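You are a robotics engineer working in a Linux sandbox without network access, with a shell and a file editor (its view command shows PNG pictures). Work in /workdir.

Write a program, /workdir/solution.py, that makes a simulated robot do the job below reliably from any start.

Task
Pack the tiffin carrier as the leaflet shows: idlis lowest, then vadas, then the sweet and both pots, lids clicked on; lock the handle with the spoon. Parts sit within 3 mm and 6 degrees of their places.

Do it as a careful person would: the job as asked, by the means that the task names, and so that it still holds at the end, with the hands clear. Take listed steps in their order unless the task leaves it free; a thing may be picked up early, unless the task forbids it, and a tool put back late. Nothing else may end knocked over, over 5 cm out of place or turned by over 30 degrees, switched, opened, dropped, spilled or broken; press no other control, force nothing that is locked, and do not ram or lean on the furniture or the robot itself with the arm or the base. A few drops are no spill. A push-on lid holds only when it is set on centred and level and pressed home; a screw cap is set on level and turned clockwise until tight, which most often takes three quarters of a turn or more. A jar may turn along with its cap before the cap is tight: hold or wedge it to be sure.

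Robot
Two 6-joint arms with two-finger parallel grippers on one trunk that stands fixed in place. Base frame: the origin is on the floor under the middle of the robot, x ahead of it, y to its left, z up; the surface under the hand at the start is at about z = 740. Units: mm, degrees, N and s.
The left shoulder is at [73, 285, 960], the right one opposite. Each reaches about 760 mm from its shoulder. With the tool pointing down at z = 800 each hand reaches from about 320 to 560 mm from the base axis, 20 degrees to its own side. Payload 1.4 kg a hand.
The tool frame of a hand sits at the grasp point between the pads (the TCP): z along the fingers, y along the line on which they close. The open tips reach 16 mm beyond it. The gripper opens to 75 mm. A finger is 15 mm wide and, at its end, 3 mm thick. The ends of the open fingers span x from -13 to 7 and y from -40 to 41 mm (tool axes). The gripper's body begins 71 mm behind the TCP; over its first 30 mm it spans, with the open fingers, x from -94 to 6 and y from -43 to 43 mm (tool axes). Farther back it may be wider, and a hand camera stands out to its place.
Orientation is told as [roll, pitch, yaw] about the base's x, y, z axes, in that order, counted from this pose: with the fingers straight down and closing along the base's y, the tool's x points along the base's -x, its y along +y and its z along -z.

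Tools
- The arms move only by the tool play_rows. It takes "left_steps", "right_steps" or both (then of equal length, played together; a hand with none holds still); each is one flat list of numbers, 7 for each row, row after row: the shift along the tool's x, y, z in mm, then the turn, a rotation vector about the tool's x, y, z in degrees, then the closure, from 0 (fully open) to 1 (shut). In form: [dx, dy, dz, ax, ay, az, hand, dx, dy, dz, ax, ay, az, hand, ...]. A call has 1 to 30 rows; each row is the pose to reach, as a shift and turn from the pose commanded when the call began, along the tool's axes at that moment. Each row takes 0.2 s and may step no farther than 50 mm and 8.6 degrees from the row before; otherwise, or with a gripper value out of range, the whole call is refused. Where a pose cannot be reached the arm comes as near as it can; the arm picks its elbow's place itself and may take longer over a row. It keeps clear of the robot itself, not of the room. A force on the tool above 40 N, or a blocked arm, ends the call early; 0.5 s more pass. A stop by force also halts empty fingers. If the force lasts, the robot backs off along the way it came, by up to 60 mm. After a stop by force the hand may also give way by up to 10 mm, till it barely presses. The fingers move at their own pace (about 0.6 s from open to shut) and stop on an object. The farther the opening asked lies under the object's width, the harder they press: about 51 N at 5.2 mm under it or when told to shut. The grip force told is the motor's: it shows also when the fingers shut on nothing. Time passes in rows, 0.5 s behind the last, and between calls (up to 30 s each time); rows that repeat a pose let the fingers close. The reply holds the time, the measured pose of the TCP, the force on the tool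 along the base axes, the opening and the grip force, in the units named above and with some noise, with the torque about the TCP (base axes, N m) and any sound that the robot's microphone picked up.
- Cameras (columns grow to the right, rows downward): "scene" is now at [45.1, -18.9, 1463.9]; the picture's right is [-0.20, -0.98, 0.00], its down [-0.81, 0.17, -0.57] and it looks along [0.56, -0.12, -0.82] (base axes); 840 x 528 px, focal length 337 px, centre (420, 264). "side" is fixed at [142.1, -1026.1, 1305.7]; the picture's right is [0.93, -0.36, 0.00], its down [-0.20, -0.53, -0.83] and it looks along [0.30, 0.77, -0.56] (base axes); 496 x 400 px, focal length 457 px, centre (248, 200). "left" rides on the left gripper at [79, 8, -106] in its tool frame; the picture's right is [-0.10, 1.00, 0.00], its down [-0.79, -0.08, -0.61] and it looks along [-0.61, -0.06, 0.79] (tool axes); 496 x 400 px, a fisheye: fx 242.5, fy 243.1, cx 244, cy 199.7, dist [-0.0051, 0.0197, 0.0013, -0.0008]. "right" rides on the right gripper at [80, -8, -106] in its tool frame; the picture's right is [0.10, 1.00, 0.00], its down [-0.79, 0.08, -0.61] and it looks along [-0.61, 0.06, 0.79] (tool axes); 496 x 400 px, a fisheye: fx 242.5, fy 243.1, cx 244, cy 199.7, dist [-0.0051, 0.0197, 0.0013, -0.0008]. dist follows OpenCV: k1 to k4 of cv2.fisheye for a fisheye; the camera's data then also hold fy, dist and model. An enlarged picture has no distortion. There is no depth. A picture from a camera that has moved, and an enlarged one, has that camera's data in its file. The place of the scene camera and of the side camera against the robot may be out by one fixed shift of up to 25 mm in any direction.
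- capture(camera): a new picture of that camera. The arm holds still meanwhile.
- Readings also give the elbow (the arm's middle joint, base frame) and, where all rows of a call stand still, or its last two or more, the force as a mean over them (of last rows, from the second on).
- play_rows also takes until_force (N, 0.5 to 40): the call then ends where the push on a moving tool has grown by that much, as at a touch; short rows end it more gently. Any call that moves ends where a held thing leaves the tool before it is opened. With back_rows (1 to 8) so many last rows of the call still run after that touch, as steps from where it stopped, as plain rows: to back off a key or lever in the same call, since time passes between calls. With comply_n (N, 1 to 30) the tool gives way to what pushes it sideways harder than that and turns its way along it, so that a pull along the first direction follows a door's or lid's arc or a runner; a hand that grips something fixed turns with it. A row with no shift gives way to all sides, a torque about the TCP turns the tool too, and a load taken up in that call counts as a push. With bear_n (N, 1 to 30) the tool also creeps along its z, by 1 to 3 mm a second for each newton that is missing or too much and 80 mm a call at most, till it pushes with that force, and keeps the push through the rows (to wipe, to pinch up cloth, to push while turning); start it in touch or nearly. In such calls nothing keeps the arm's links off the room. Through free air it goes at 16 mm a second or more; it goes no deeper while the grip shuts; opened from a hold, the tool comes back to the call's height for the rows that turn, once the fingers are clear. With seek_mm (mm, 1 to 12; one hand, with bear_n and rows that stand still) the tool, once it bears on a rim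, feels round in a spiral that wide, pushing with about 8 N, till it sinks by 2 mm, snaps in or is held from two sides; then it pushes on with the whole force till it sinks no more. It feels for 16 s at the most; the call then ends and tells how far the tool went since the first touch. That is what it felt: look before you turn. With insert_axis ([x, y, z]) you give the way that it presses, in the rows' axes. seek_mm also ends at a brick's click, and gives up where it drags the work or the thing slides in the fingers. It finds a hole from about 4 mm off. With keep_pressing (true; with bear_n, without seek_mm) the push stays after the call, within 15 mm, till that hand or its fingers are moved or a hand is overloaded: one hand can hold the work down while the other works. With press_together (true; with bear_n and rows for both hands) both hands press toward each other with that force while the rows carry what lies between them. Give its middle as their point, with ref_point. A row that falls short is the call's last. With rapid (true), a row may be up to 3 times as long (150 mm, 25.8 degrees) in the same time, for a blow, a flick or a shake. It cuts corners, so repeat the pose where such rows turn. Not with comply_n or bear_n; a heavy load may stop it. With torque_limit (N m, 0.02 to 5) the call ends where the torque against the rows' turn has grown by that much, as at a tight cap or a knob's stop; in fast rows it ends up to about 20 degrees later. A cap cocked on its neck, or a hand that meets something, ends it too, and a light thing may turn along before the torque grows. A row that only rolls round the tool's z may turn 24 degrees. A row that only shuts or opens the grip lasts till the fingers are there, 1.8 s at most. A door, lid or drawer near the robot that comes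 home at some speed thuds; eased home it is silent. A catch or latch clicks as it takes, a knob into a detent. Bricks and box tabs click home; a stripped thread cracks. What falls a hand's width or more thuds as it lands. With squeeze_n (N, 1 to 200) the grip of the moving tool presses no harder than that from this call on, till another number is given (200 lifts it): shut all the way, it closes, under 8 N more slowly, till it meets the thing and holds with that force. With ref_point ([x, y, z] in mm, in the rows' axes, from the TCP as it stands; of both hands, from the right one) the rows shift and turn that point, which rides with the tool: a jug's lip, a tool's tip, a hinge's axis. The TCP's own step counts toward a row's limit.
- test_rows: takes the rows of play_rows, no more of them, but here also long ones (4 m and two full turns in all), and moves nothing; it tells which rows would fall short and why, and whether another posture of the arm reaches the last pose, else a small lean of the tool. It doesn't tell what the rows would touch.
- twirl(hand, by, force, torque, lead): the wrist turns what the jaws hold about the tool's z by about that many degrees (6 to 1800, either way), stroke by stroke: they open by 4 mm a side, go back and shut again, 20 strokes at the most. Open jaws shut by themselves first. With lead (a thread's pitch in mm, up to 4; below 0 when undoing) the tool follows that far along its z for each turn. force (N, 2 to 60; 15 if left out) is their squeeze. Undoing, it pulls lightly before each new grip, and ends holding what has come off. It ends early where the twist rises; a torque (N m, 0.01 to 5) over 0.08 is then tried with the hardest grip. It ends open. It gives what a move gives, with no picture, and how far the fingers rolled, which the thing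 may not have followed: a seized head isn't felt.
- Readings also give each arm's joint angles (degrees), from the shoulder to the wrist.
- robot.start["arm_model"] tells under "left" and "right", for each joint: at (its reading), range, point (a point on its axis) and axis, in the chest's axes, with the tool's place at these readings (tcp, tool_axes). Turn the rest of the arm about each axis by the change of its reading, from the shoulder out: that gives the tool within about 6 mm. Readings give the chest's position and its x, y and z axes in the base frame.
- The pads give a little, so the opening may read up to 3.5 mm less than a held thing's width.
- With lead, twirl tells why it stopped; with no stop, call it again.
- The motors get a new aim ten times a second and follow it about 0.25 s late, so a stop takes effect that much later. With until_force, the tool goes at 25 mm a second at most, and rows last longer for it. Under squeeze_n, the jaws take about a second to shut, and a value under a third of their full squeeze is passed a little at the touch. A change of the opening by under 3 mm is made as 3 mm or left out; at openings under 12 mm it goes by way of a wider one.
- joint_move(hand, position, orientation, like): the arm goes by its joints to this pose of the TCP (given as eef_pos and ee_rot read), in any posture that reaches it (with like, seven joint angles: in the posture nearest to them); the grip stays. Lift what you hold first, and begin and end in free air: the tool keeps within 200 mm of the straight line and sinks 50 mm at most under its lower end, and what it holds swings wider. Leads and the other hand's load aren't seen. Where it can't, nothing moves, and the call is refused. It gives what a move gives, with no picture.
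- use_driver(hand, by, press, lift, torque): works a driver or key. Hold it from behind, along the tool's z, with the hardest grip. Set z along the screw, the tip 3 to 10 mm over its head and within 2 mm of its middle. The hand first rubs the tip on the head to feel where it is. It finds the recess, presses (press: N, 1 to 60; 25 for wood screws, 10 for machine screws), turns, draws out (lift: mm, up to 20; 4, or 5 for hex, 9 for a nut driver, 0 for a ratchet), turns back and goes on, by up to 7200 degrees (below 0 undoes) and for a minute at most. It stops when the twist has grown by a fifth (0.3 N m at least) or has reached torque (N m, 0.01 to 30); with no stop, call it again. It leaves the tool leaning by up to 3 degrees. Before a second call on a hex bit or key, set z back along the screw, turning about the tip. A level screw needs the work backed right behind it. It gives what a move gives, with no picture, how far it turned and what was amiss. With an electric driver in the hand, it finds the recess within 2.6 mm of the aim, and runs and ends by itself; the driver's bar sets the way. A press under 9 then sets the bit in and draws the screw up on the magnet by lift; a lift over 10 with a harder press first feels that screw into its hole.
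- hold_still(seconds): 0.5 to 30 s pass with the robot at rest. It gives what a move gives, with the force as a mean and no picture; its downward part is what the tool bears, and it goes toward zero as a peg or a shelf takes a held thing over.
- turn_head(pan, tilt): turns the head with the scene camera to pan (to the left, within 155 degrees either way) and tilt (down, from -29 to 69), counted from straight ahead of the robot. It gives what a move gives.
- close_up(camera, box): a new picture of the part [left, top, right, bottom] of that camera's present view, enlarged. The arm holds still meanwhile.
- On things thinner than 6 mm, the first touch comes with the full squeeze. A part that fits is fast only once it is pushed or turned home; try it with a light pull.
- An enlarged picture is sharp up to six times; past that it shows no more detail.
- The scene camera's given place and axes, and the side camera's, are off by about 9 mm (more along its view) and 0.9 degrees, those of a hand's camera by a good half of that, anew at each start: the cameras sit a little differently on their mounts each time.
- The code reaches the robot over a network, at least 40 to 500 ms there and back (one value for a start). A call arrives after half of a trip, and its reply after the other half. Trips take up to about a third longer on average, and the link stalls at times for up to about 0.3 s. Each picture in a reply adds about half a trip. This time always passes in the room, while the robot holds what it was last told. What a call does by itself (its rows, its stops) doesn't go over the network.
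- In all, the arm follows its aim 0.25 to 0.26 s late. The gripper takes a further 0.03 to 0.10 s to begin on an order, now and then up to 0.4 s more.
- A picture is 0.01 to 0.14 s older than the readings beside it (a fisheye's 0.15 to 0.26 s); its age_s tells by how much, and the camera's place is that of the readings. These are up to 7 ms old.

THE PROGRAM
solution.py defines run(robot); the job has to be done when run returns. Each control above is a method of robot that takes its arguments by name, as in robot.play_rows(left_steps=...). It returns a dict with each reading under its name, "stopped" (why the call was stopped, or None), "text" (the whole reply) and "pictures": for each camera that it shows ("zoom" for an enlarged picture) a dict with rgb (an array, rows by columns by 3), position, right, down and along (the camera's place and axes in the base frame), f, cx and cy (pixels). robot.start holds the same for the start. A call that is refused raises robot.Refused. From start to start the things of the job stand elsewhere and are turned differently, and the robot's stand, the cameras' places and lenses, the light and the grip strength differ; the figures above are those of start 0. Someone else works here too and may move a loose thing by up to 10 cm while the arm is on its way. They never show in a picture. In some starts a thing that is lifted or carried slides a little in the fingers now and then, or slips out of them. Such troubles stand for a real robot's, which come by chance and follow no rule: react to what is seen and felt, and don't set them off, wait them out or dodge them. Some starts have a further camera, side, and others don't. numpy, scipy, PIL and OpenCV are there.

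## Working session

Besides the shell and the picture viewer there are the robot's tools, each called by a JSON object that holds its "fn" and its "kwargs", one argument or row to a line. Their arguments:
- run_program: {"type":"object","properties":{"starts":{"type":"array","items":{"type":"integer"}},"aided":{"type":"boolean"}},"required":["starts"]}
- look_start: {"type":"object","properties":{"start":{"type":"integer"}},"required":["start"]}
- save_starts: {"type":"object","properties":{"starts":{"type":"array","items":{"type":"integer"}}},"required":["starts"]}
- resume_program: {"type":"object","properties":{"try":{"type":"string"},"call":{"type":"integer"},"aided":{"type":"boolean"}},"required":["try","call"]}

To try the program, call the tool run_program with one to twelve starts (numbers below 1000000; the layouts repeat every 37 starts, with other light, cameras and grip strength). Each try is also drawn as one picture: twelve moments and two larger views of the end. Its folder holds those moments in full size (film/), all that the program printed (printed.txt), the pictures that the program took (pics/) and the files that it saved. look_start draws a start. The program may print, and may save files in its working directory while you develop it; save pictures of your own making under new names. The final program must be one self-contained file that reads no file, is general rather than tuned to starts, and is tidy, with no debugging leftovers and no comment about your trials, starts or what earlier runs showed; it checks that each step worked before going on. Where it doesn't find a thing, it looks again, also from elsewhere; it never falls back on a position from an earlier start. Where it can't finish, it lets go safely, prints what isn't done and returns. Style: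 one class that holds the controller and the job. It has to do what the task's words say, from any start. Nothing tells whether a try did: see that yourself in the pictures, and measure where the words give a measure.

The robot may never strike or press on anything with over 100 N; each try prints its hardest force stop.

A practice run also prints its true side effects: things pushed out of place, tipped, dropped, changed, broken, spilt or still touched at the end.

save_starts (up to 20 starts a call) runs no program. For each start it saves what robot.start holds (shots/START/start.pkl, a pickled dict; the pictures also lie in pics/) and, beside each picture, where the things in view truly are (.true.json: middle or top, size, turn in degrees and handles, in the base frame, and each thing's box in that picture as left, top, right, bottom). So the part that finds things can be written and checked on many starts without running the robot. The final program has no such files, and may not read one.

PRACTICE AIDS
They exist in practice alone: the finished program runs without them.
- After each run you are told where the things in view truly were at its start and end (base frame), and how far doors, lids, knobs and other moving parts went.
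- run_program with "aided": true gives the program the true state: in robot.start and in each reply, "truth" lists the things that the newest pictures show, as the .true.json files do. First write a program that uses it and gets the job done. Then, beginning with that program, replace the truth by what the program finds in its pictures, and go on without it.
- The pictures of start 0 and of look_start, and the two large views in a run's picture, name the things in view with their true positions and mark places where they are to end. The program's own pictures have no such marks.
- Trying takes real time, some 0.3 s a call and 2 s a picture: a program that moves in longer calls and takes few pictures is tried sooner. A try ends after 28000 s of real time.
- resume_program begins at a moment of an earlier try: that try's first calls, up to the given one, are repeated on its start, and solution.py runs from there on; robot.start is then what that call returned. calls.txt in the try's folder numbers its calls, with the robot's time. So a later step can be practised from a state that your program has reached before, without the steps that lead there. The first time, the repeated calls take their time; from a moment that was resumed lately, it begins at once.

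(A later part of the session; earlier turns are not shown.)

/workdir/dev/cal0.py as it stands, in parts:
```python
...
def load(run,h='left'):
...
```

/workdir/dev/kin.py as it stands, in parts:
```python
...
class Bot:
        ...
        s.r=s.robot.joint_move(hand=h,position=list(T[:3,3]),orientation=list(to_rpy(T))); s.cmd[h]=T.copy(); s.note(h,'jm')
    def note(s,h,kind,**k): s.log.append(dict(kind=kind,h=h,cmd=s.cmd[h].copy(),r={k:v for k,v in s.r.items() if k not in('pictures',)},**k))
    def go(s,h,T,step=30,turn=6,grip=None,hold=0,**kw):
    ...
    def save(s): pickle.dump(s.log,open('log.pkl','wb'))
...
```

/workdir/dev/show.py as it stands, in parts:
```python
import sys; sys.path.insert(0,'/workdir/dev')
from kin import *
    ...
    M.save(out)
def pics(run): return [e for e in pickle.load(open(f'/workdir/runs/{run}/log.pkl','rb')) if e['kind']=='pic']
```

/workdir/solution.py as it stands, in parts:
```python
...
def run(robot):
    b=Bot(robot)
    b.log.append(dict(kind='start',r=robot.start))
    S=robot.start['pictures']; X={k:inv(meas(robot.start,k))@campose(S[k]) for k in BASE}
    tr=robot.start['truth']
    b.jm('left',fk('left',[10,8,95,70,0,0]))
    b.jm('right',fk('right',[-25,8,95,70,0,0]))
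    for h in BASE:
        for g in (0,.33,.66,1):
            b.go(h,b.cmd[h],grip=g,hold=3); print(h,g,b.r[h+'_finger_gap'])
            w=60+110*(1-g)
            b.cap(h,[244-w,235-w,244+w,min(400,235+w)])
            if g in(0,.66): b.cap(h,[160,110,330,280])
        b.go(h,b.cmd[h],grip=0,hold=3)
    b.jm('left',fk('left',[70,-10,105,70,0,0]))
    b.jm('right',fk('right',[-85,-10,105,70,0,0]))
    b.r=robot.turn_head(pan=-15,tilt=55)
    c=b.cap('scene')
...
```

View /tmp/m.png

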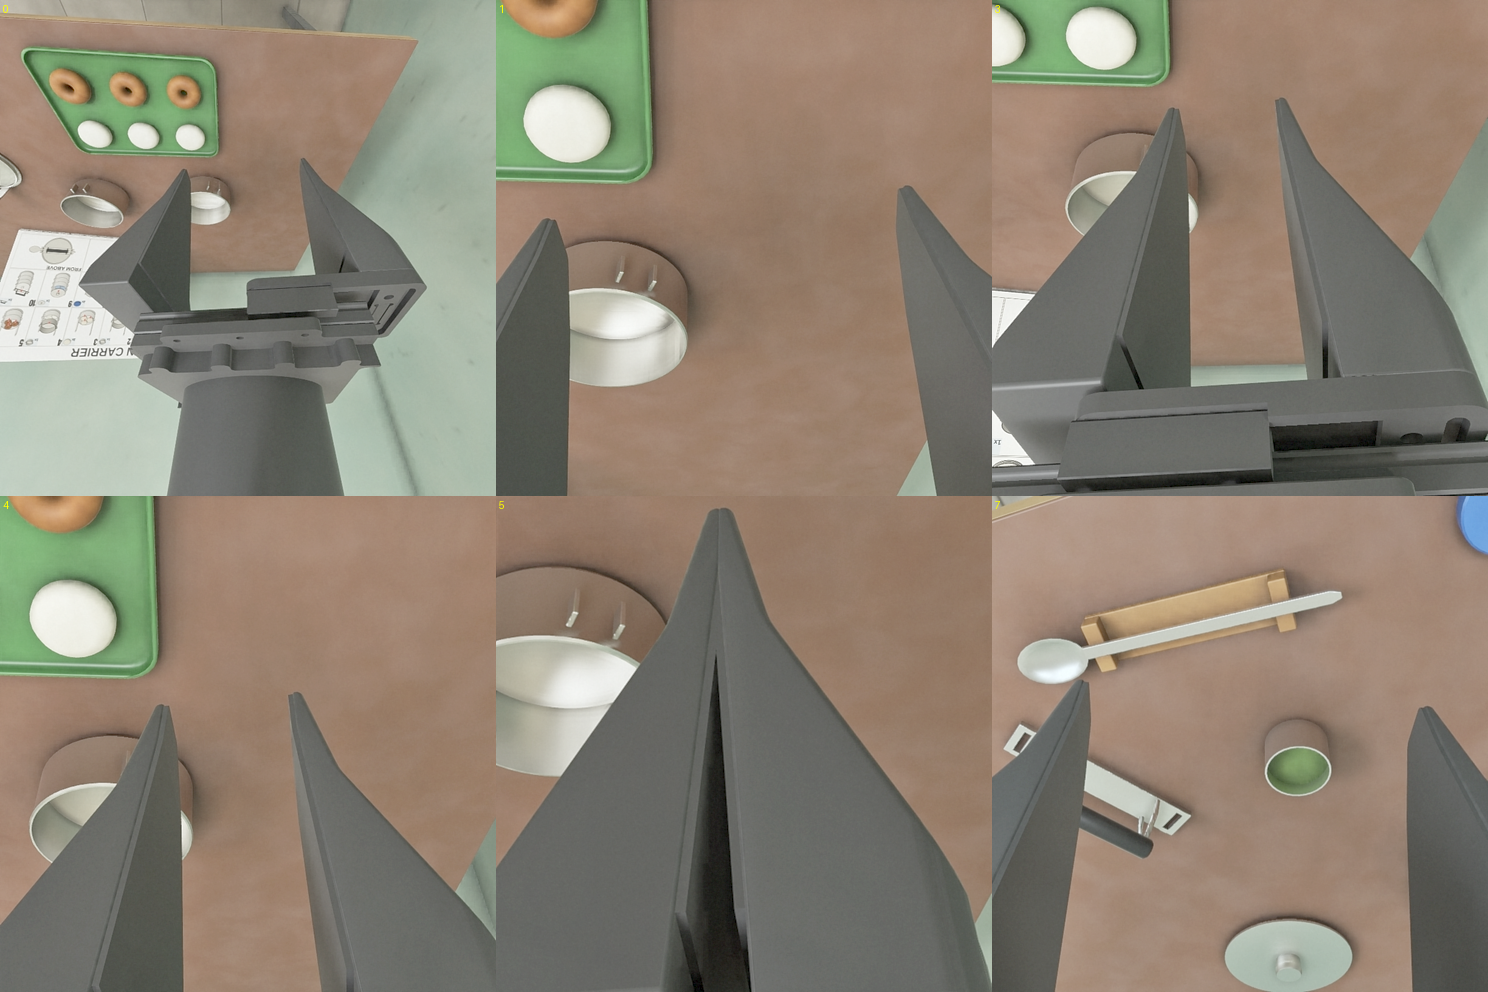

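```bash
mkdir -p /workdir/src; cd /workdir; cat > src/a_geometry.py <<'EOF'
"""Packs a three-tier tiffin carrier with two arms, in the order of its leaflet."""
from functools import lru_cache
from itertools import product
from types import SimpleNamespace

import cv2
import numpy as np
from scipy import ndimage
from scipy.spatial import ConvexHull
from scipy.spatial.transform import Rotation

cv2.setNumThreads(1)

DEG = np.pi / 180
UP = np.array([0.0, 0.0, 1.0])


# ---------------------------------------------------------------- rigid motions (mm, degrees)

def turn(axis, angle):
    """Rotation matrix about coordinate axis 0, 1 or 2."""
    i, j = (axis + 1) % 3, (axis + 2) % 3
    R = np.eye(3)
    R[i, i] = R[j, j] = np.cos(angle * DEG)
    R[j, i] = np.sin(angle * DEG)
    R[i, j] = -R[j, i]
    return R


def pose(position=(0, 0, 0), rotation=None, yaw=0.0):
    T = np.eye(4)
    T[:3, :3] = turn(2, yaw) if rotation is None else rotation
    T[:3, 3] = position
    return T


def inverse(T):
    return pose(-T[:3, :3].T @ T[:3, 3], T[:3, :3].T)


def moved(T, points):
    return np.asarray(points, float) @ T[:3, :3].T + T[:3, 3]


def shifted(T, by):
    return pose(T[:3, 3] + by, T[:3, :3])


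def from_vector(v):
    return pose(v[:3], cv2.Rodrigues(np.asarray(v[3:6], float) * DEG)[0])


def to_vector(T):
    return np.r_[T[:3, 3], Rotation.from_matrix(T[:3, :3]).as_rotvec(degrees=True)]


def twists(T):
    """Columns: what small shifts and turns along T's own axes are in the outer frame."""
    R, (x, y, z) = T[:3, :3], T[:3, 3]
    A = np.zeros((6, 6))
    A[:3, :3] = A[3:, 3:] = R
    A[:3, 3:] = np.array([[0, -z, y], [z, 0, -x], [-y, x, 0]]) @ R * DEG
    return A


def unit(v):
    v = np.asarray(v, float)
    return v / np.maximum(np.linalg.norm(v, axis=-1, keepdims=True), 1e-9)


def heading(v):
    return np.arctan2(v[1], v[0]) / DEG


def along(angle):
    return np.array([np.cos(angle * DEG), np.sin(angle * DEG), 0.0])


def wrap(angle, period=360.0):
    return (angle + period / 2) % period - period / 2


def lean(T):
    return np.arccos(np.clip(T[2, 2], -1, 1)) / DEG


# ---------------------------------------------------------------- the arms

HANDS = ("left", "right")
SHOULDER = {"left": np.array([60.0, 300.0, 960.0]), "right": np.array([60.0, -300.0, 960.0])}
SHOULDER_OUT, UPPER_ARM, FOREARM, WRIST_LINK, FOREARM_BEND = 20.0, 264.0, 252.25, 74.0, 13.76
WRIST_TO_TCP = np.array([44.0, 0.0, 166.3])
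TOOL_DOWN = np.diag([-1.0, 1.0, -1.0])
# Joints: swing, shoulder, elbow, wrist pitch, wrist side tilt, roll.
JOINT_LOW = np.array([-140.0, -88.0, FOREARM_BEND + 4, -88.0, -88.0, -118.0])
JOINT_HIGH = np.array([140.0, 118.0, 175.0, 88.0, 88.0, 118.0])
FULL_GAP = 75.0


def arm_chain(hand, q):
    """The tool's pose, a point on each joint's axis, and the axes."""
    out, side = along(q[0]), along(q[0] + 90)
    rises = np.array([90 - q[1], 90 + FOREARM_BEND - q[1] - q[2], 90 - q[1] - q[2] - q[3]]) * DEG
    points = [SHOULDER[hand], SHOULDER[hand] + SHOULDER_OUT * out]
    for length, rise in zip((UPPER_ARM, FOREARM, WRIST_LINK), rises):
        points.append(points[-1] + length * (np.cos(rise) * out + np.sin(rise) * UP))
    link = turn(2, q[0]) @ turn(1, q[1] + q[2] + q[3] - 180)
    R = link @ turn(0, q[4]) @ TOOL_DOWN @ turn(2, q[5])
    return (pose(points[-1] + R @ WRIST_TO_TCP, R), np.array(points + points[-1:]),
            np.array([UP, side, side, side, link[:, 0], R[:, 2]]))


def tool_pose(hand, q):
    return arm_chain(hand, q)[0]


def joints_for(hand, T):
    """Joint angles for a tool pose; beyond reach the elbow's angle comes out below its range."""
    wrist = T[:3, 3] - T[:3, :3] @ WRIST_TO_TCP - SHOULDER[hand]
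    swing = heading(wrist)
    R = turn(2, -swing) @ T[:3, :3]
    tilt, side = np.arctan2(R[0, 2], -R[2, 2]) / DEG, np.arcsin(np.clip(R[1, 2], -1, 1)) / DEG
    roll = heading((turn(1, -tilt) @ turn(0, side) @ TOOL_DOWN).T @ R[:, 0])
    out = np.hypot(*wrist[:2]) - SHOULDER_OUT - WRIST_LINK * np.sin(tilt * DEG)
    up = wrist[2] + WRIST_LINK * np.cos(tilt * DEG)
    cosine = (out ** 2 + up ** 2 - UPPER_ARM ** 2 - FOREARM ** 2) / (2 * UPPER_ARM * FOREARM)
    bend = np.arccos(np.clip(cosine, -1, 1))
    shoulder = 90 - (np.arctan2(up, out) + np.arctan2(
        FOREARM * np.sin(bend), UPPER_ARM + FOREARM * np.cos(bend))) / DEG
    elbow = bend / DEG + FOREARM_BEND
    return np.array([swing, shoulder, elbow, 180 - tilt - shoulder - elbow, side, roll])


def joint_margin(q):
    return min((q - JOINT_LOW).min(), (JOINT_HIGH - q).min())


def aimed(azimuth, tilt, roll=0.0, side=0.0):
    """Tool axes: fingers tilted from straight down toward the azimuth, then rolled."""
    return turn(2, azimuth) @ turn(1, -tilt) @ turn(0, side) @ TOOL_DOWN @ turn(2, roll)


# ---------------------------------------------------------------- cameras

def camera_pose(picture):
    return pose(picture["position"], np.c_[picture["right"], picture["down"], picture["along"]])


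def project(lens, points):
    """Pixels of points given in the camera's axes."""
    p = np.atleast_2d(points)
    if lens.get("model") == "fisheye":
        radius = np.maximum(np.hypot(p[:, 0], p[:, 1]), 1e-9)
        angle = np.arctan2(radius, p[:, 2])
        scale = angle * np.polyval(np.r_[lens["dist"][::-1], 1], angle ** 2) / radius
    else:
        scale = 1 / np.maximum(p[:, 2], 1e-3)
    return p[:, :2] * scale[:, None] * [lens["f"], lens.get("fy", lens["f"])] + [lens["cx"], lens["cy"]]


def sample(image, pixels):
    """Bilinear look-up at an (n, m, 2) array of pixel positions."""
    return cv2.remap(image, (pixels - 0.5).astype(np.float32), None, cv2.INTER_LINEAR,
                     borderMode=cv2.BORDER_REPLICATE)
EOF
cat > dev/shapes0.py <<'EOF'
# parametrised shapes, for measuring
DIM=dict(
 tinR=58.,tinH=52.,lugX=67.,lugY=11.5,lugT=1.5,lugZ=46.,
 baseR=62.5,baseZ=3.,upX=61.,upT=1.5,upW=9.,upH=187.,headW=5.,headZ=179.,holeW=5.3,hole0=171.,hole1=177.,
 lidR=58.,lidZ=8.,knobR=11.,knobZ=24.,
 plX=69.,plY=13.5,plZ=4.,slotX=61.,slotT=2.5,slotW=10.,gripR=7.5,gripL=46.,gripZ=42.,
 tipX=97.,tipW=2.,tapX=90.,stemW=4.2,stemZ=2.5,neckX=-52.,bowlX=-74.,bowlA=23.,bowlB=15.,bowlZ=3.,bowlC=3.,neckW=4.2,
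 potR=21.,potH=30.,capR=23.,capH=10.,
 idR=24.,idH=22.,idP=1.,vaR=24.,vaH=21.,vaP=.5,
 laR=20.5,laZ=22.,laZ1=14.,laT=8.,laH=36.,laR2=17.,laZ2=30.,cupR=23.,cupZ=16.,
 fAx=6.,fAy=2.2,fAz=15.,fBx=6.,fBy=6.5,fBz=-12.,fCx=6.,fCy=21.,fCz=-47.,fDx=5.,fDy=0.,fDz=16.,fEx=-5.,fEy=0.,fEz=16.,fFx=-41.,fFy=.5,fFz=-26.)
EOF
cat > src/b_shapes.py <<'EOF'


# ---------------------------------------------------------------- shapes
# A part's origin lies under its middle. Its outline is what the cameras match: fixed edges, and
# convex "bodies" whose silhouette depends on the view. Its solids are what hides and collides.

# Colour directions in which a thing stands out against what lies round it.
BRIGHT, DARK, BLUE, ORANGE, EITHER = map(np.array, (
    (0.1, 0.4, 0.5), (-0.6, -0.3, -0.1), (-0.6, 0.0, 0.6), (0.8, -0.5, -0.3), (0.0, 0.0, 0.0)))


def circle(radius, z, count=40, centre=(0, 0), stretch=1.0):
    angles = np.arange(count) * 2 * np.pi / count
    return np.c_[centre[0] + stretch * radius * np.cos(angles), centre[1] + radius * np.sin(angles),
                 np.full(count, float(z))]


def lathe(profile, count=40):
    return np.vstack([circle(radius, z, count) for radius, z in profile])


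def cushion(radius, height, shoulder):
    """Profile of a round cake; shoulder is the share of the radius that curves."""
    angles = np.linspace(-1, 1, 13) * np.pi / 2
    return list(zip(radius * (1 - shoulder + shoulder * np.cos(angles)), height / 2 * (1 + np.sin(angles))))


def box(xs, ys, zs):
    return np.array(list(product(xs, ys, zs)), float)


def rectangle(x0, x1, y0, y1, z):
    return np.array([[x0, y0, z], [x1, y0, z], [x1, y1, z], [x0, y1, z]], float)


def face(corners, tone=BRIGHT, normal=UP, hole=False, skip=(), weight=1.0):
    """Edges round a flat convex face, as rows: start, end, outward, facing, tone, weight."""
    corners = np.asarray(corners, float)
    ends = np.roll(corners, -1, axis=0)
    outward = unit(np.cross(ends - corners, normal))
    outward *= np.sign(((corners - corners.mean(0)) * outward).sum(1))[:, None] * (-1 if hole else 1)
    rows = np.c_[corners, ends, outward, np.tile(np.r_[normal, tone, weight], (len(corners), 1))]
    return np.delete(rows, list(skip), axis=0)


def half_turned(rows):
    """Points or edges, turned by half a turn about z."""
    signs = np.r_[np.tile([-1, -1, 1], 4), 1, 1, 1, 1]
    return rows * signs[:rows.shape[1]]


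def both_ends(items):
    return items + [half_turned(item) for item in items]


def wall(inner, outer, z0, z1, count=20):
    rings = [circle(r, z, count) for r in (inner, outer) for z in (z0, z1)]
    return [np.array([ring[(i + k) % count] for ring in rings for k in (0, 1)]) for i in range(count)]


def planes_of(corners, count=22):
    """A convex solid as a fixed number of half-spaces."""
    planes = np.unique(ConvexHull(corners).equations.round(3), axis=0)
    return np.resize(planes, (max(count, len(planes)), 4))


def skin_of(corners, step=4.0):
    """Points all over a convex solid's surface."""
    points = []
    for a, b, c in corners[ConvexHull(corners).simplices]:
        n = int(max(np.linalg.norm(b - a), np.linalg.norm(c - a), np.linalg.norm(c - b)) / step) + 1
        u, v = np.tril_indices(n + 1)
        points.append(a + np.outer(u - v, b - a) / n + np.outer(v, c - a) / n)
    points = np.vstack([corners] + points)
    return points[np.unique((points / (0.6 * step)).round(), axis=0, return_index=True)[1]]
EOF
cat > dev/outl.py <<'EOF'
def outline(kind,d,gap=75.):
    d=SimpleNamespace(**d); E=[];B=[]
    if kind=='tin':
        E=[face(circle(d.tinR,d.tinH))]+both_ends([face(rectangle(60,d.lugX,s*d.lugY-d.lugT,s*d.lugY+d.lugT,d.lugZ),skip=[3],weight=2) for s in(-1,1)])
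    if kind=='frame':
        X=np.array([1.,0,0]); x0,x1=d.upX-d.upT,d.upX+d.upT
        head=[face(rectangle(x0,x1,-d.headW,d.headW,d.upH),skip=[0,2],weight=3)]
        for s in(-1,1):
            head.append(face([[x0,s*d.headW,d.upH],[x1,s*d.headW,d.upH],[x1,s*d.upW,d.headZ],[x0,s*d.upW,d.headZ]],normal=unit([0,s*(d.upH-d.headZ),d.upW-d.headW]),skip=[0,2],tone=EITHER,weight=2))
            x=d.upX+s*d.upT
            head.append(face([[x,-d.holeW,d.hole0],[x,d.holeW,d.hole0],[x,d.holeW,d.hole1],[x,-d.holeW,d.hole1]],EITHER,s*X,weight=2))
        E=[face(circle(d.baseR,d.baseZ))]+both_ends(head)
        B=[(b,EITHER,.4) for b in both_ends([np.vstack([box((x0,x1),(-d.upW,d.upW),(8,d.headZ)),box((x0,x1),(-d.headW,d.headW),(d.upH,))])])]
    if kind=='lid':
        E=[face(circle(d.lidR,d.lidZ)),face(circle(d.knobR,d.knobZ,16),EITHER)]
    if kind=='handle':
        E=[face(rectangle(-d.plX,d.plX,-d.plY,d.plY,d.plZ))]+both_ends([face(rectangle(d.slotX-d.slotT,d.slotX+d.slotT,-d.slotW,d.slotW,d.plZ),hole=True,weight=2)])
        B=[(lathe([(d.gripR-1,-d.gripL),(d.gripR,-d.gripL+1.5),(d.gripR,d.gripL-1.5),(d.gripR-1,d.gripL)],24)[:,[2,1,0]]+[0,0,d.gripZ],DARK,.7)]
    if kind=='spoon':
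        E=[face(np.c_[[[d.neckX,-d.neckW],[d.tapX,-d.stemW],[d.tipX,-d.tipW],[d.tipX,d.tipW],[d.tapX,d.stemW],[d.neckX,d.neckW]],np.full(6,d.stemZ)],skip=[5])]
        B=[(np.vstack([circle(d.bowlB*np.cos(a),d.bowlZ+d.bowlC*np.sin(a),32,(d.bowlX,0),d.bowlA/d.bowlB) for a in (-.8,-.4,0,.4,.8)]),BRIGHT,.7)]
    if kind=='pot': E=[face(circle(d.potR,d.potH))]
    if kind=='cap': B=[(lathe([(d.capR,0),(d.capR,d.capH-.8),(d.capR-.8,d.capH)]),BLUE,1)]
    if kind=='idli': B=[(lathe(cushion(d.idR,d.idH,d.idP)),BRIGHT,1)]
    if kind=='vada': B=[(lathe(cushion(d.vaR,d.vaH,d.vaP)),ORANGE,1)]
    if kind=='laddoo': B=[(lathe([(d.laR,d.laZ1),(d.laR,d.laZ),(d.laR2,d.laZ2),(d.laT,d.laH)]),np.array([.5,.6,-.6]),1)]
    if kind=='finger':
        p={k:np.array([getattr(d,'f'+k+a) for a in 'xyz']) for k in 'ABCDEF'}
        rows=[]
        for a,b,o in ('AB+','BC+','DE-','EF-','ADz'):
            out={'+':[0,1,0],'-':[0,-1,0],'z':[0,0,1]}[o]
            rows.append(np.r_[p[a]+[0,gap/2,0],p[b]+[0,gap/2,0],out,0,0,0,DARK,1])
        rows=np.array(rows); m=np.r_[np.tile([1,-1,1],4),1,1,1,1]
        E=[rows,rows*m]
    return SimpleNamespace(edges=np.vstack(E) if E else np.zeros((0,16)),bodies=B)
EOF
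cat > src/c_match.py <<'EOF'


# ---------------------------------------------------------------- matching outlines to pictures

def outline_points(shape, eye, count):
    """Points on a shape's outline as seen from eye: places, tangents, outward ways, tones, weights."""
    edges = shape.edges
    facing = (unit(eye - edges[:, :3]) * edges[:, 9:12]).sum(1)
    rows = [edges[(facing > 0.1) | ~edges[:, 9:12].any(1)]]
    for corners, tone, weight in shape.bodies:
        rays = corners - eye
        sight = unit(rays.mean(0))
        across = unit(np.cross(sight, (0.3, 0.5, 0.1)))
        flat = np.c_[rays @ across, rays @ np.cross(sight, across)] / np.maximum(rays @ sight, 1)[:, None]
        ring = corners[cv2.convexHull((flat * 1000).astype(np.float32), returnPoints=False)[:, 0]]
        ends = np.roll(ring, -1, axis=0)
        outward = unit(np.cross(ends - ring, ring - eye))
        outward *= np.sign(((ring - corners.mean(0)) * outward).sum(1))[:, None]
        rows.append(np.c_[ring, ends, outward, np.tile(np.r_[0, 0, 0, tone, weight], (len(ring), 1))])
    rows = np.vstack(rows)
    if not len(rows):
        return np.zeros((0, 13))
    ways = rows[:, 3:6] - rows[:, :3]
    lengths = np.linalg.norm(np.cross(ways, unit(rows[:, :3] - eye)), axis=1) * rows[:, 15] + 1e-6
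    total = np.cumsum(lengths)
    at = (np.arange(count) + 0.5) / count * total[-1]
    i = np.searchsorted(total, at)
    share = 1 - (total[i] - at) / lengths[i]
    return np.c_[rows[i, :3] + share[:, None] * ways[i], unit(ways[i]), rows[i, 6:9], rows[i, 12:]]


def hidden(eye, points, solids):
    """Which points lie behind one of the solids (an array of half-space sets)."""
    if not len(solids) or not len(points):
        return np.zeros(len(points), bool)
    rays = points - eye
    slope = solids[..., :3] @ rays.T
    slope[np.abs(slope) < 1e-9] = 1e-9
    cut = -(solids[..., :3] @ eye + solids[..., 3])[..., None] / slope
    enters = np.where(slope < 0, cut, 0).max(1)
    leaves = np.where(slope > 0, cut, 1).min(1)
    return (np.minimum(leaves, 1 - 3 / np.linalg.norm(rays, axis=1)) > enters).any(0)


def outline_in_view(lens, shape, T, solids, count):
    """The visible outline of a shape at pose T in the camera's axes; solids are in these axes too."""
    rows = outline_points(shape, inverse(T)[:3, 3], count)
    points = moved(T, rows[:, :3])
    pixels = project(lens, points)
    height, width = lens["rgb"].shape[:2]
    seen = (pixels > 3).all(1) & (pixels < (width - 3, height - 3)).all(1) & (points[:, 2] > 15)
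    if lens.get("model") == "fisheye":
        seen &= np.hypot(pixels[:, 0] - lens["cx"], pixels[:, 1] - lens["cy"]) < 1.08 * lens["f"]
    seen[seen] = ~hidden(np.zeros(3), points[seen], solids)
    rows, points, pixels = rows[seen], points[seen], pixels[seen]
    slopes = np.stack([project(lens, points + 0.01 * axis) - pixels for axis in T[:3, :3].T], 2) * 100
    tangents = unit(np.einsum("nij,nj->ni", slopes, rows[:, 3:6]))
    normals = tangents[:, ::-1] * [1, -1]
    normals *= np.where(np.einsum("ni,nij,nj->n", normals, slopes, rows[:, 6:9]) < 0, -1, 1)[:, None]
    motion = np.concatenate([slopes, np.cross(rows[:, None, :3], slopes) * DEG], 2)
    return SimpleNamespace(points=rows[:, :3], pixels=pixels, normals=normals, tangents=tangents,
                           tones=rows[:, 9:12], motion=motion, share=len(rows) / count,
                           jacobian=np.einsum("ni,nij->nj", normals, motion),
                           scale=lens["f"] / np.linalg.norm(points, axis=1).mean() if len(rows) else 1.0)


def contrast(fall, tones):
    """How strongly the colour falls off in the expected way; fall is (n, m, 3)."""
    return np.where(tones.any(1)[:, None], np.einsum("nmc,nc->nm", fall, tones),
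                    0.5 * np.linalg.norm(fall, axis=2))


def edge_candidates(image, line, reach, keep=4):
    """For each outline point the best edges along its normal: their offsets and strengths."""
    offsets = np.arange(-reach - 2, reach + 3.0)
    rays = line.pixels[:, None] + offsets[None, :, None] * line.normals[:, None]
    profile = sum(sample(image, rays + k * line.tangents[:, None]) for k in (-1.5, 0, 1.5)) / 3
    g = contrast(-np.gradient(profile, axis=1), line.tones)
    before, here, after = g[:, 1:-3], g[:, 2:-2], g[:, 3:-1]
    peak = (here >= before) & (here > after) & (here > 0.8)
    strength = np.where(peak, here ** 2 / (here ** 2 + 12.0), 0)
    fine = offsets[2:-2] + np.where(peak, 0.5 * (after - before) / np.maximum(2 * here - before - after, 1e-6), 0)
    best = np.argsort(-strength * (1.5 - np.abs(fine) / (reach + 1)), axis=1)[:, :keep]
    return np.take_along_axis(fine, best, 1), np.take_along_axis(strength, best, 1)


def likely_shifts(image, line, spread, keep):
    """Shifts of the whole outline in the picture, within three sigmas, where it fits best."""
    reach = 3 * np.sqrt(np.linalg.eigvalsh(spread)[-1])
    step = max(1.5, reach / 16)
    steps = np.arange(-np.ceil(reach / step), np.ceil(reach / step) + 1) * step
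    shifts = np.stack(np.meshgrid(steps, steps), 2).reshape(-1, 2)
    smooth = cv2.GaussianBlur(image, (0, 0), 0.4 * step)
    pick = slice(None, None, max(1, len(line.pixels) // 90))
    at, across = line.pixels[pick, None] + shifts, 0.6 * step * line.normals[pick, None]
    g = np.maximum(contrast(sample(smooth, at - across) - sample(smooth, at + across), line.tones[pick]), 0)
    score = (g / (g + 12)).mean(0) - 0.006 * np.einsum("ni,ij,nj->n", shifts, np.linalg.inv(spread), shifts)
    grid = score.reshape(len(steps), -1)
    peaks = np.flatnonzero(grid == ndimage.maximum_filter(grid, 3))
    peaks = peaks[np.argsort(-score[peaks])][:keep]
    return shifts[peaks], step


def refine(lens, shape, T, prior, solids, change, width, count):
    """Fits a small change of the pose T to the edges, from a first guess that is good to width pixels."""
    stiffness = np.linalg.inv(prior)
    for stage in range(3):
        line = outline_in_view(lens, shape, T @ from_vector(change), solids, count)
        if len(line.pixels) < 12:
            return None
        finest = max(0.7, 0.22 * line.scale)
        width = max(width, finest)
        offsets, strengths = edge_candidates(lens["image"], line, int(2.5 * width + 3))
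        noise = (0.3 + 0.12 * line.scale) ** 2 * max(1, len(offsets) / 16)
        start, J = change.copy(), line.jacobian
        for sigma in np.geomspace(width, finest if stage == 2 else max(finest, width / 2.5), 7):
            misses = offsets - (J @ (change - start))[:, None]
            odds = strengths * np.exp(-0.5 * (misses / sigma) ** 2)
            shares = odds / (odds.sum(1, keepdims=True) + 0.15)
            information = (J.T * shares.sum(1)) @ J / noise
            change = change + np.linalg.solve(information + stiffness,
                                              J.T @ (shares * misses).sum(1) / noise - stiffness @ change)
        width = sigma
    support = (strengths * np.exp(-0.5 * (misses / (1.5 * finest)) ** 2)).max(1)
    return SimpleNamespace(change=change, information=information, score=support.mean(), line=line,
                           support=support, surprise=change @ stiffness @ change)


def match(lens, shape, T, prior, solids, count=220):
    """The best fit of a shape near the pose T (camera's axes), given that pose's covariance."""
    if "image" not in lens:
        lens["image"] = cv2.GaussianBlur(lens["rgb"].astype(np.float32), (0, 0), 0.8)
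    line = outline_in_view(lens, shape, T, solids, count)
    if len(line.pixels) < 12:
        return None
    motion = line.motion.mean(0)
    spread = motion @ prior @ motion.T + 0.5 * np.eye(2)
    gain = prior @ motion.T @ np.linalg.inv(spread)
    rest = np.einsum("ni,ij,nj->n", line.jacobian, prior - gain @ motion @ prior, line.jacobian)
    shifts, step = likely_shifts(lens["image"], line, spread, 3)
    width = min(np.sqrt(rest.mean() + 0.5 * step ** 2), 14)
    fits = [refine(lens, shape, T, prior, solids, gain @ shift, width, count) for shift in shifts]
    return max(filter(None, fits), key=lambda fit: fit.score - 0.006 * fit.surprise, default=None)
EOF
cat > dev/core0.py <<'EOF'
import pickle
for f in ('src/a_geometry.py','src/b_shapes.py','src/c_match.py','dev/shapes0.py','dev/outl.py'): exec(compile(open('/workdir/'+f).read(),f,'exec'))
np.set_printoptions(precision=2,suppress=True,linewidth=200)
from PIL import Image, ImageDraw
def grid(ims,out='/tmp/m.png',cols=4,scale=1.,labels=None):
    ims=[Image.fromarray(np.clip(i,0,255).astype(np.uint8)) for i in ims]
    if scale!=1: ims=[i.resize((int(i.width*scale),int(i.height*scale)),Image.LANCZOS) for i in ims]
    w=max(i.width for i in ims); h=max(i.height for i in ims); rows=(len(ims)+cols-1)//cols
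    M=Image.new('RGB',(w*min(cols,len(ims)),h*rows))
    for k,i in enumerate(ims):
        if labels is not None: ImageDraw.Draw(i).text((3,3),str(labels[k]),fill=(255,255,0))
        M.paste(i,((k%cols)*w,(k//cols)*h))
    M.save(out)
def draw(im,fit):
    for u,s in zip(fit.line.pixels,fit.support):
        x,y=int(u[0]),int(u[1]); im[y,x]=im[y-1,x]=(0,255,0) if s>.4 else (255,0,255)
def read_pose(r,h): return pose(r[h+'_eef_pos'],Rotation.from_euler('xyz',r[h+'_ee_rot'],degrees=True).as_matrix()@TOOL_DOWN)
EOF
cat > dev/fitfinger.py <<'EOF'
import sys; sys.path.insert(0,'/workdir/dev')
from core0 import *
from scipy.optimize import least_squares
import json
data=[]; X0=[]
for run in ('009_start1','009_start2','009_start4','009_start6'):
    L=pickle.load(open(f'/workdir/runs/{run}/log.pkl','rb')); S=L[0]['r']; P=[e for e in L if e['kind']=='pic']
    for k,h in enumerate(HANDS):
        X0.append(inverse(read_pose(S,h))@camera_pose(S['pictures'][h]))
        for e in P[6*k:6*k+5]: data.append((len(X0)-1,e['pic'],e['r'][h+'_finger_gap']))
    del L,P
d=dict(DIM); keys=[k for k in d if k[0]=='f']; mounts=np.zeros((len(X0),6)); none=np.zeros((0,22,4))
for it in range(4):
    obs=[];ims=[]
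    for m,c,gap in data:
        sh=outline('finger',d,gap); X=X0[m]@from_vector(mounts[m])
        A=twists(X); pr=A@np.diag(np.array([4,4,4,.5,.5,.5] if it==0 else [1,1,1,.2,.2,.2])**2)@A.T
        f=match(c,sh,inverse(X),pr,none)
        line=outline_in_view(c,sh,inverse(X)@from_vector(f.change),none,220)
        off,st=edge_candidates(c['image'],line,[6,4,2,2][it],1); ok=st[:,0]>.5
        # segment index and share
        E=sh.edges; W=E[:,3:6]-E[:,:3]; t=np.einsum('nsk,sk->ns',line.points[:,None]-E[:,:3],W)/(W*W).sum(1)
        dist=np.linalg.norm(line.points[:,None]-E[:,:3]-np.clip(t,0,1)[...,None]*W,axis=2); i=dist.argmin(1); t=t[np.arange(len(i)),i]
        obs.append((m,c,gap,i[ok],t[ok],(line.pixels+off*line.normals)[ok],line.normals[ok],line.scale))
        im=c['rgb'].copy(); draw(im,f); ims.append(im)
    def res(v):
        dd=dict(d); dd.update(zip(keys,v[:len(keys)])); M=v[len(keys):].reshape(-1,6); r=[]
        for m,c,gap,i,t,u,n,sc in obs:
            E=outline('finger',dd,gap).edges; Xi=inverse(X0[m]@from_vector(M[m]))
            a=project(c,moved(Xi,E[i,:3])); b=project(c,moved(Xi,E[i,3:6])); tt=unit(b-a)
            r.append((tt[:,0]*(u-a)[:,1]-tt[:,1]*(u-a)[:,0])/sc/0.1)
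        return np.concatenate(r+[(M/[3,3,3,.3,.3,.3]).ravel(),(v[:len(keys)]-[DIM[k] for k in keys])/1.5,[(dd['fDz']-16)*30,(dd['fEz']-16)*30,(dd['fBx']-6)*30,(dd['fAx']-6)*10,(dd['fDy'])*30,(dd['fEy'])*30]])
    s=least_squares(res,np.r_[[d[k] for k in keys],mounts.ravel()],loss='soft_l1',max_nfev=12)
    d.update(zip(keys,s.x)); mounts=s.x[len(keys):].reshape(-1,6)
    print(it,np.median(np.abs(s.fun))*0.1,{k:round(float(d[k]),2) for k in keys})
print(mounts, mounts.mean(0), mounts.std(0))
json.dump(d,open('/workdir/dev/dim.json','w'))
grid(ims[:5]+ims[15:16],cols=3)
EOF
time python3 dev/fitfinger.py
```

```text
0 0.40985038066421514 {'fAx': 5.7, 'fAy': 2.34, 'fAz': 14.9, 'fBx': 5.97, 'fBy': 7.13, 'fBz': -11.91, 'fCx': 6.31, 'fCy': 21.29, 'fCz': -46.88, 'fDx': 4.97, 'fDy': 0.08, 'fDz': 16.0, 'fEx': -5.39, 'fEy': -0.45, 'fEz': 16.07, 'fFx': -41.1, 'fFy': 1.19, 'fFz': -25.9}
1 0.1299352763297475 {'fAx': 5.55, 'fAy': 2.93, 'fAz': 15.77, 'fBx': 5.75, 'fBy': 7.6, 'fBz': -10.63, 'fCx': 6.07, 'fCy': 22.21, 'fCz': -46.51, 'fDx': 5.81, 'fDy': 0.05, 'fDz': 16.53, 'fEx': -7.73, 'fEy': -0.12, 'fEz': 15.57, 'fFx': -42.66, 'fFy': 1.57, 'fFz': -24.56}
2 0.05911743597014545 {'fAx': 5.81, 'fAy': 2.84, 'fAz': 16.94, 'fBx': 5.8, 'fBy': 7.64, 'fBz': -10.04, 'fCx': 5.54, 'fCy': 22.85, 'fCz': -46.26, 'fDx': 5.3, 'fDy': 0.25, 'fDz': 17.85, 'fEx': -7.48, 'fEy': -0.27, 'fEz': 15.0, 'fFx': -42.71, 'fFy': 1.56, 'fFz': -24.52}
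3 0.05309571651932066 {'fAx': 5.95, 'fAy': 2.79, 'fAz': 15.64, 'fBx': 6.01, 'fBy': 7.64, 'fBz': -11.6, 'fCx': 5.89, 'fCy': 22.3, 'fCz': -46.57, 'fDx': 5.17, 'fDy': 0.25, 'fDz': 16.44, 'fEx': -7.56, 'fEy': -0.28, 'fEz': 13.04, 'fFx': -41.7, 'fFy': 1.54, 'fFz': -25.34}
[[  2.34  -1.95   1.24   0.66   0.18   0.36]
 [ -5.62  -0.61  -3.36   0.39   0.12   0.48]
 [  2.07   2.12   4.98   0.71  -0.37  -0.41]
 [  2.54   3.38  -4.79   0.09  -0.28   0.01]
 [  3.57  -0.46   1.9   -0.33   0.41  -0.16]
 [ 10.7    4.47   2.77  -0.45   0.07  -0.34]
 [ -0.16   0.47  -8.64   0.04  -0.57  -0.28]
 [  4.98  -5.56 -14.9    0.67   0.33  -0.13]] [ 2.55  0.23 -2.6   0.22 -0.01 -0.06] [4.3  2.98 6.27 0.43 0.33 0.31]
real	1m59.918s
user	1m53.254s
sys	0m2.719s
```

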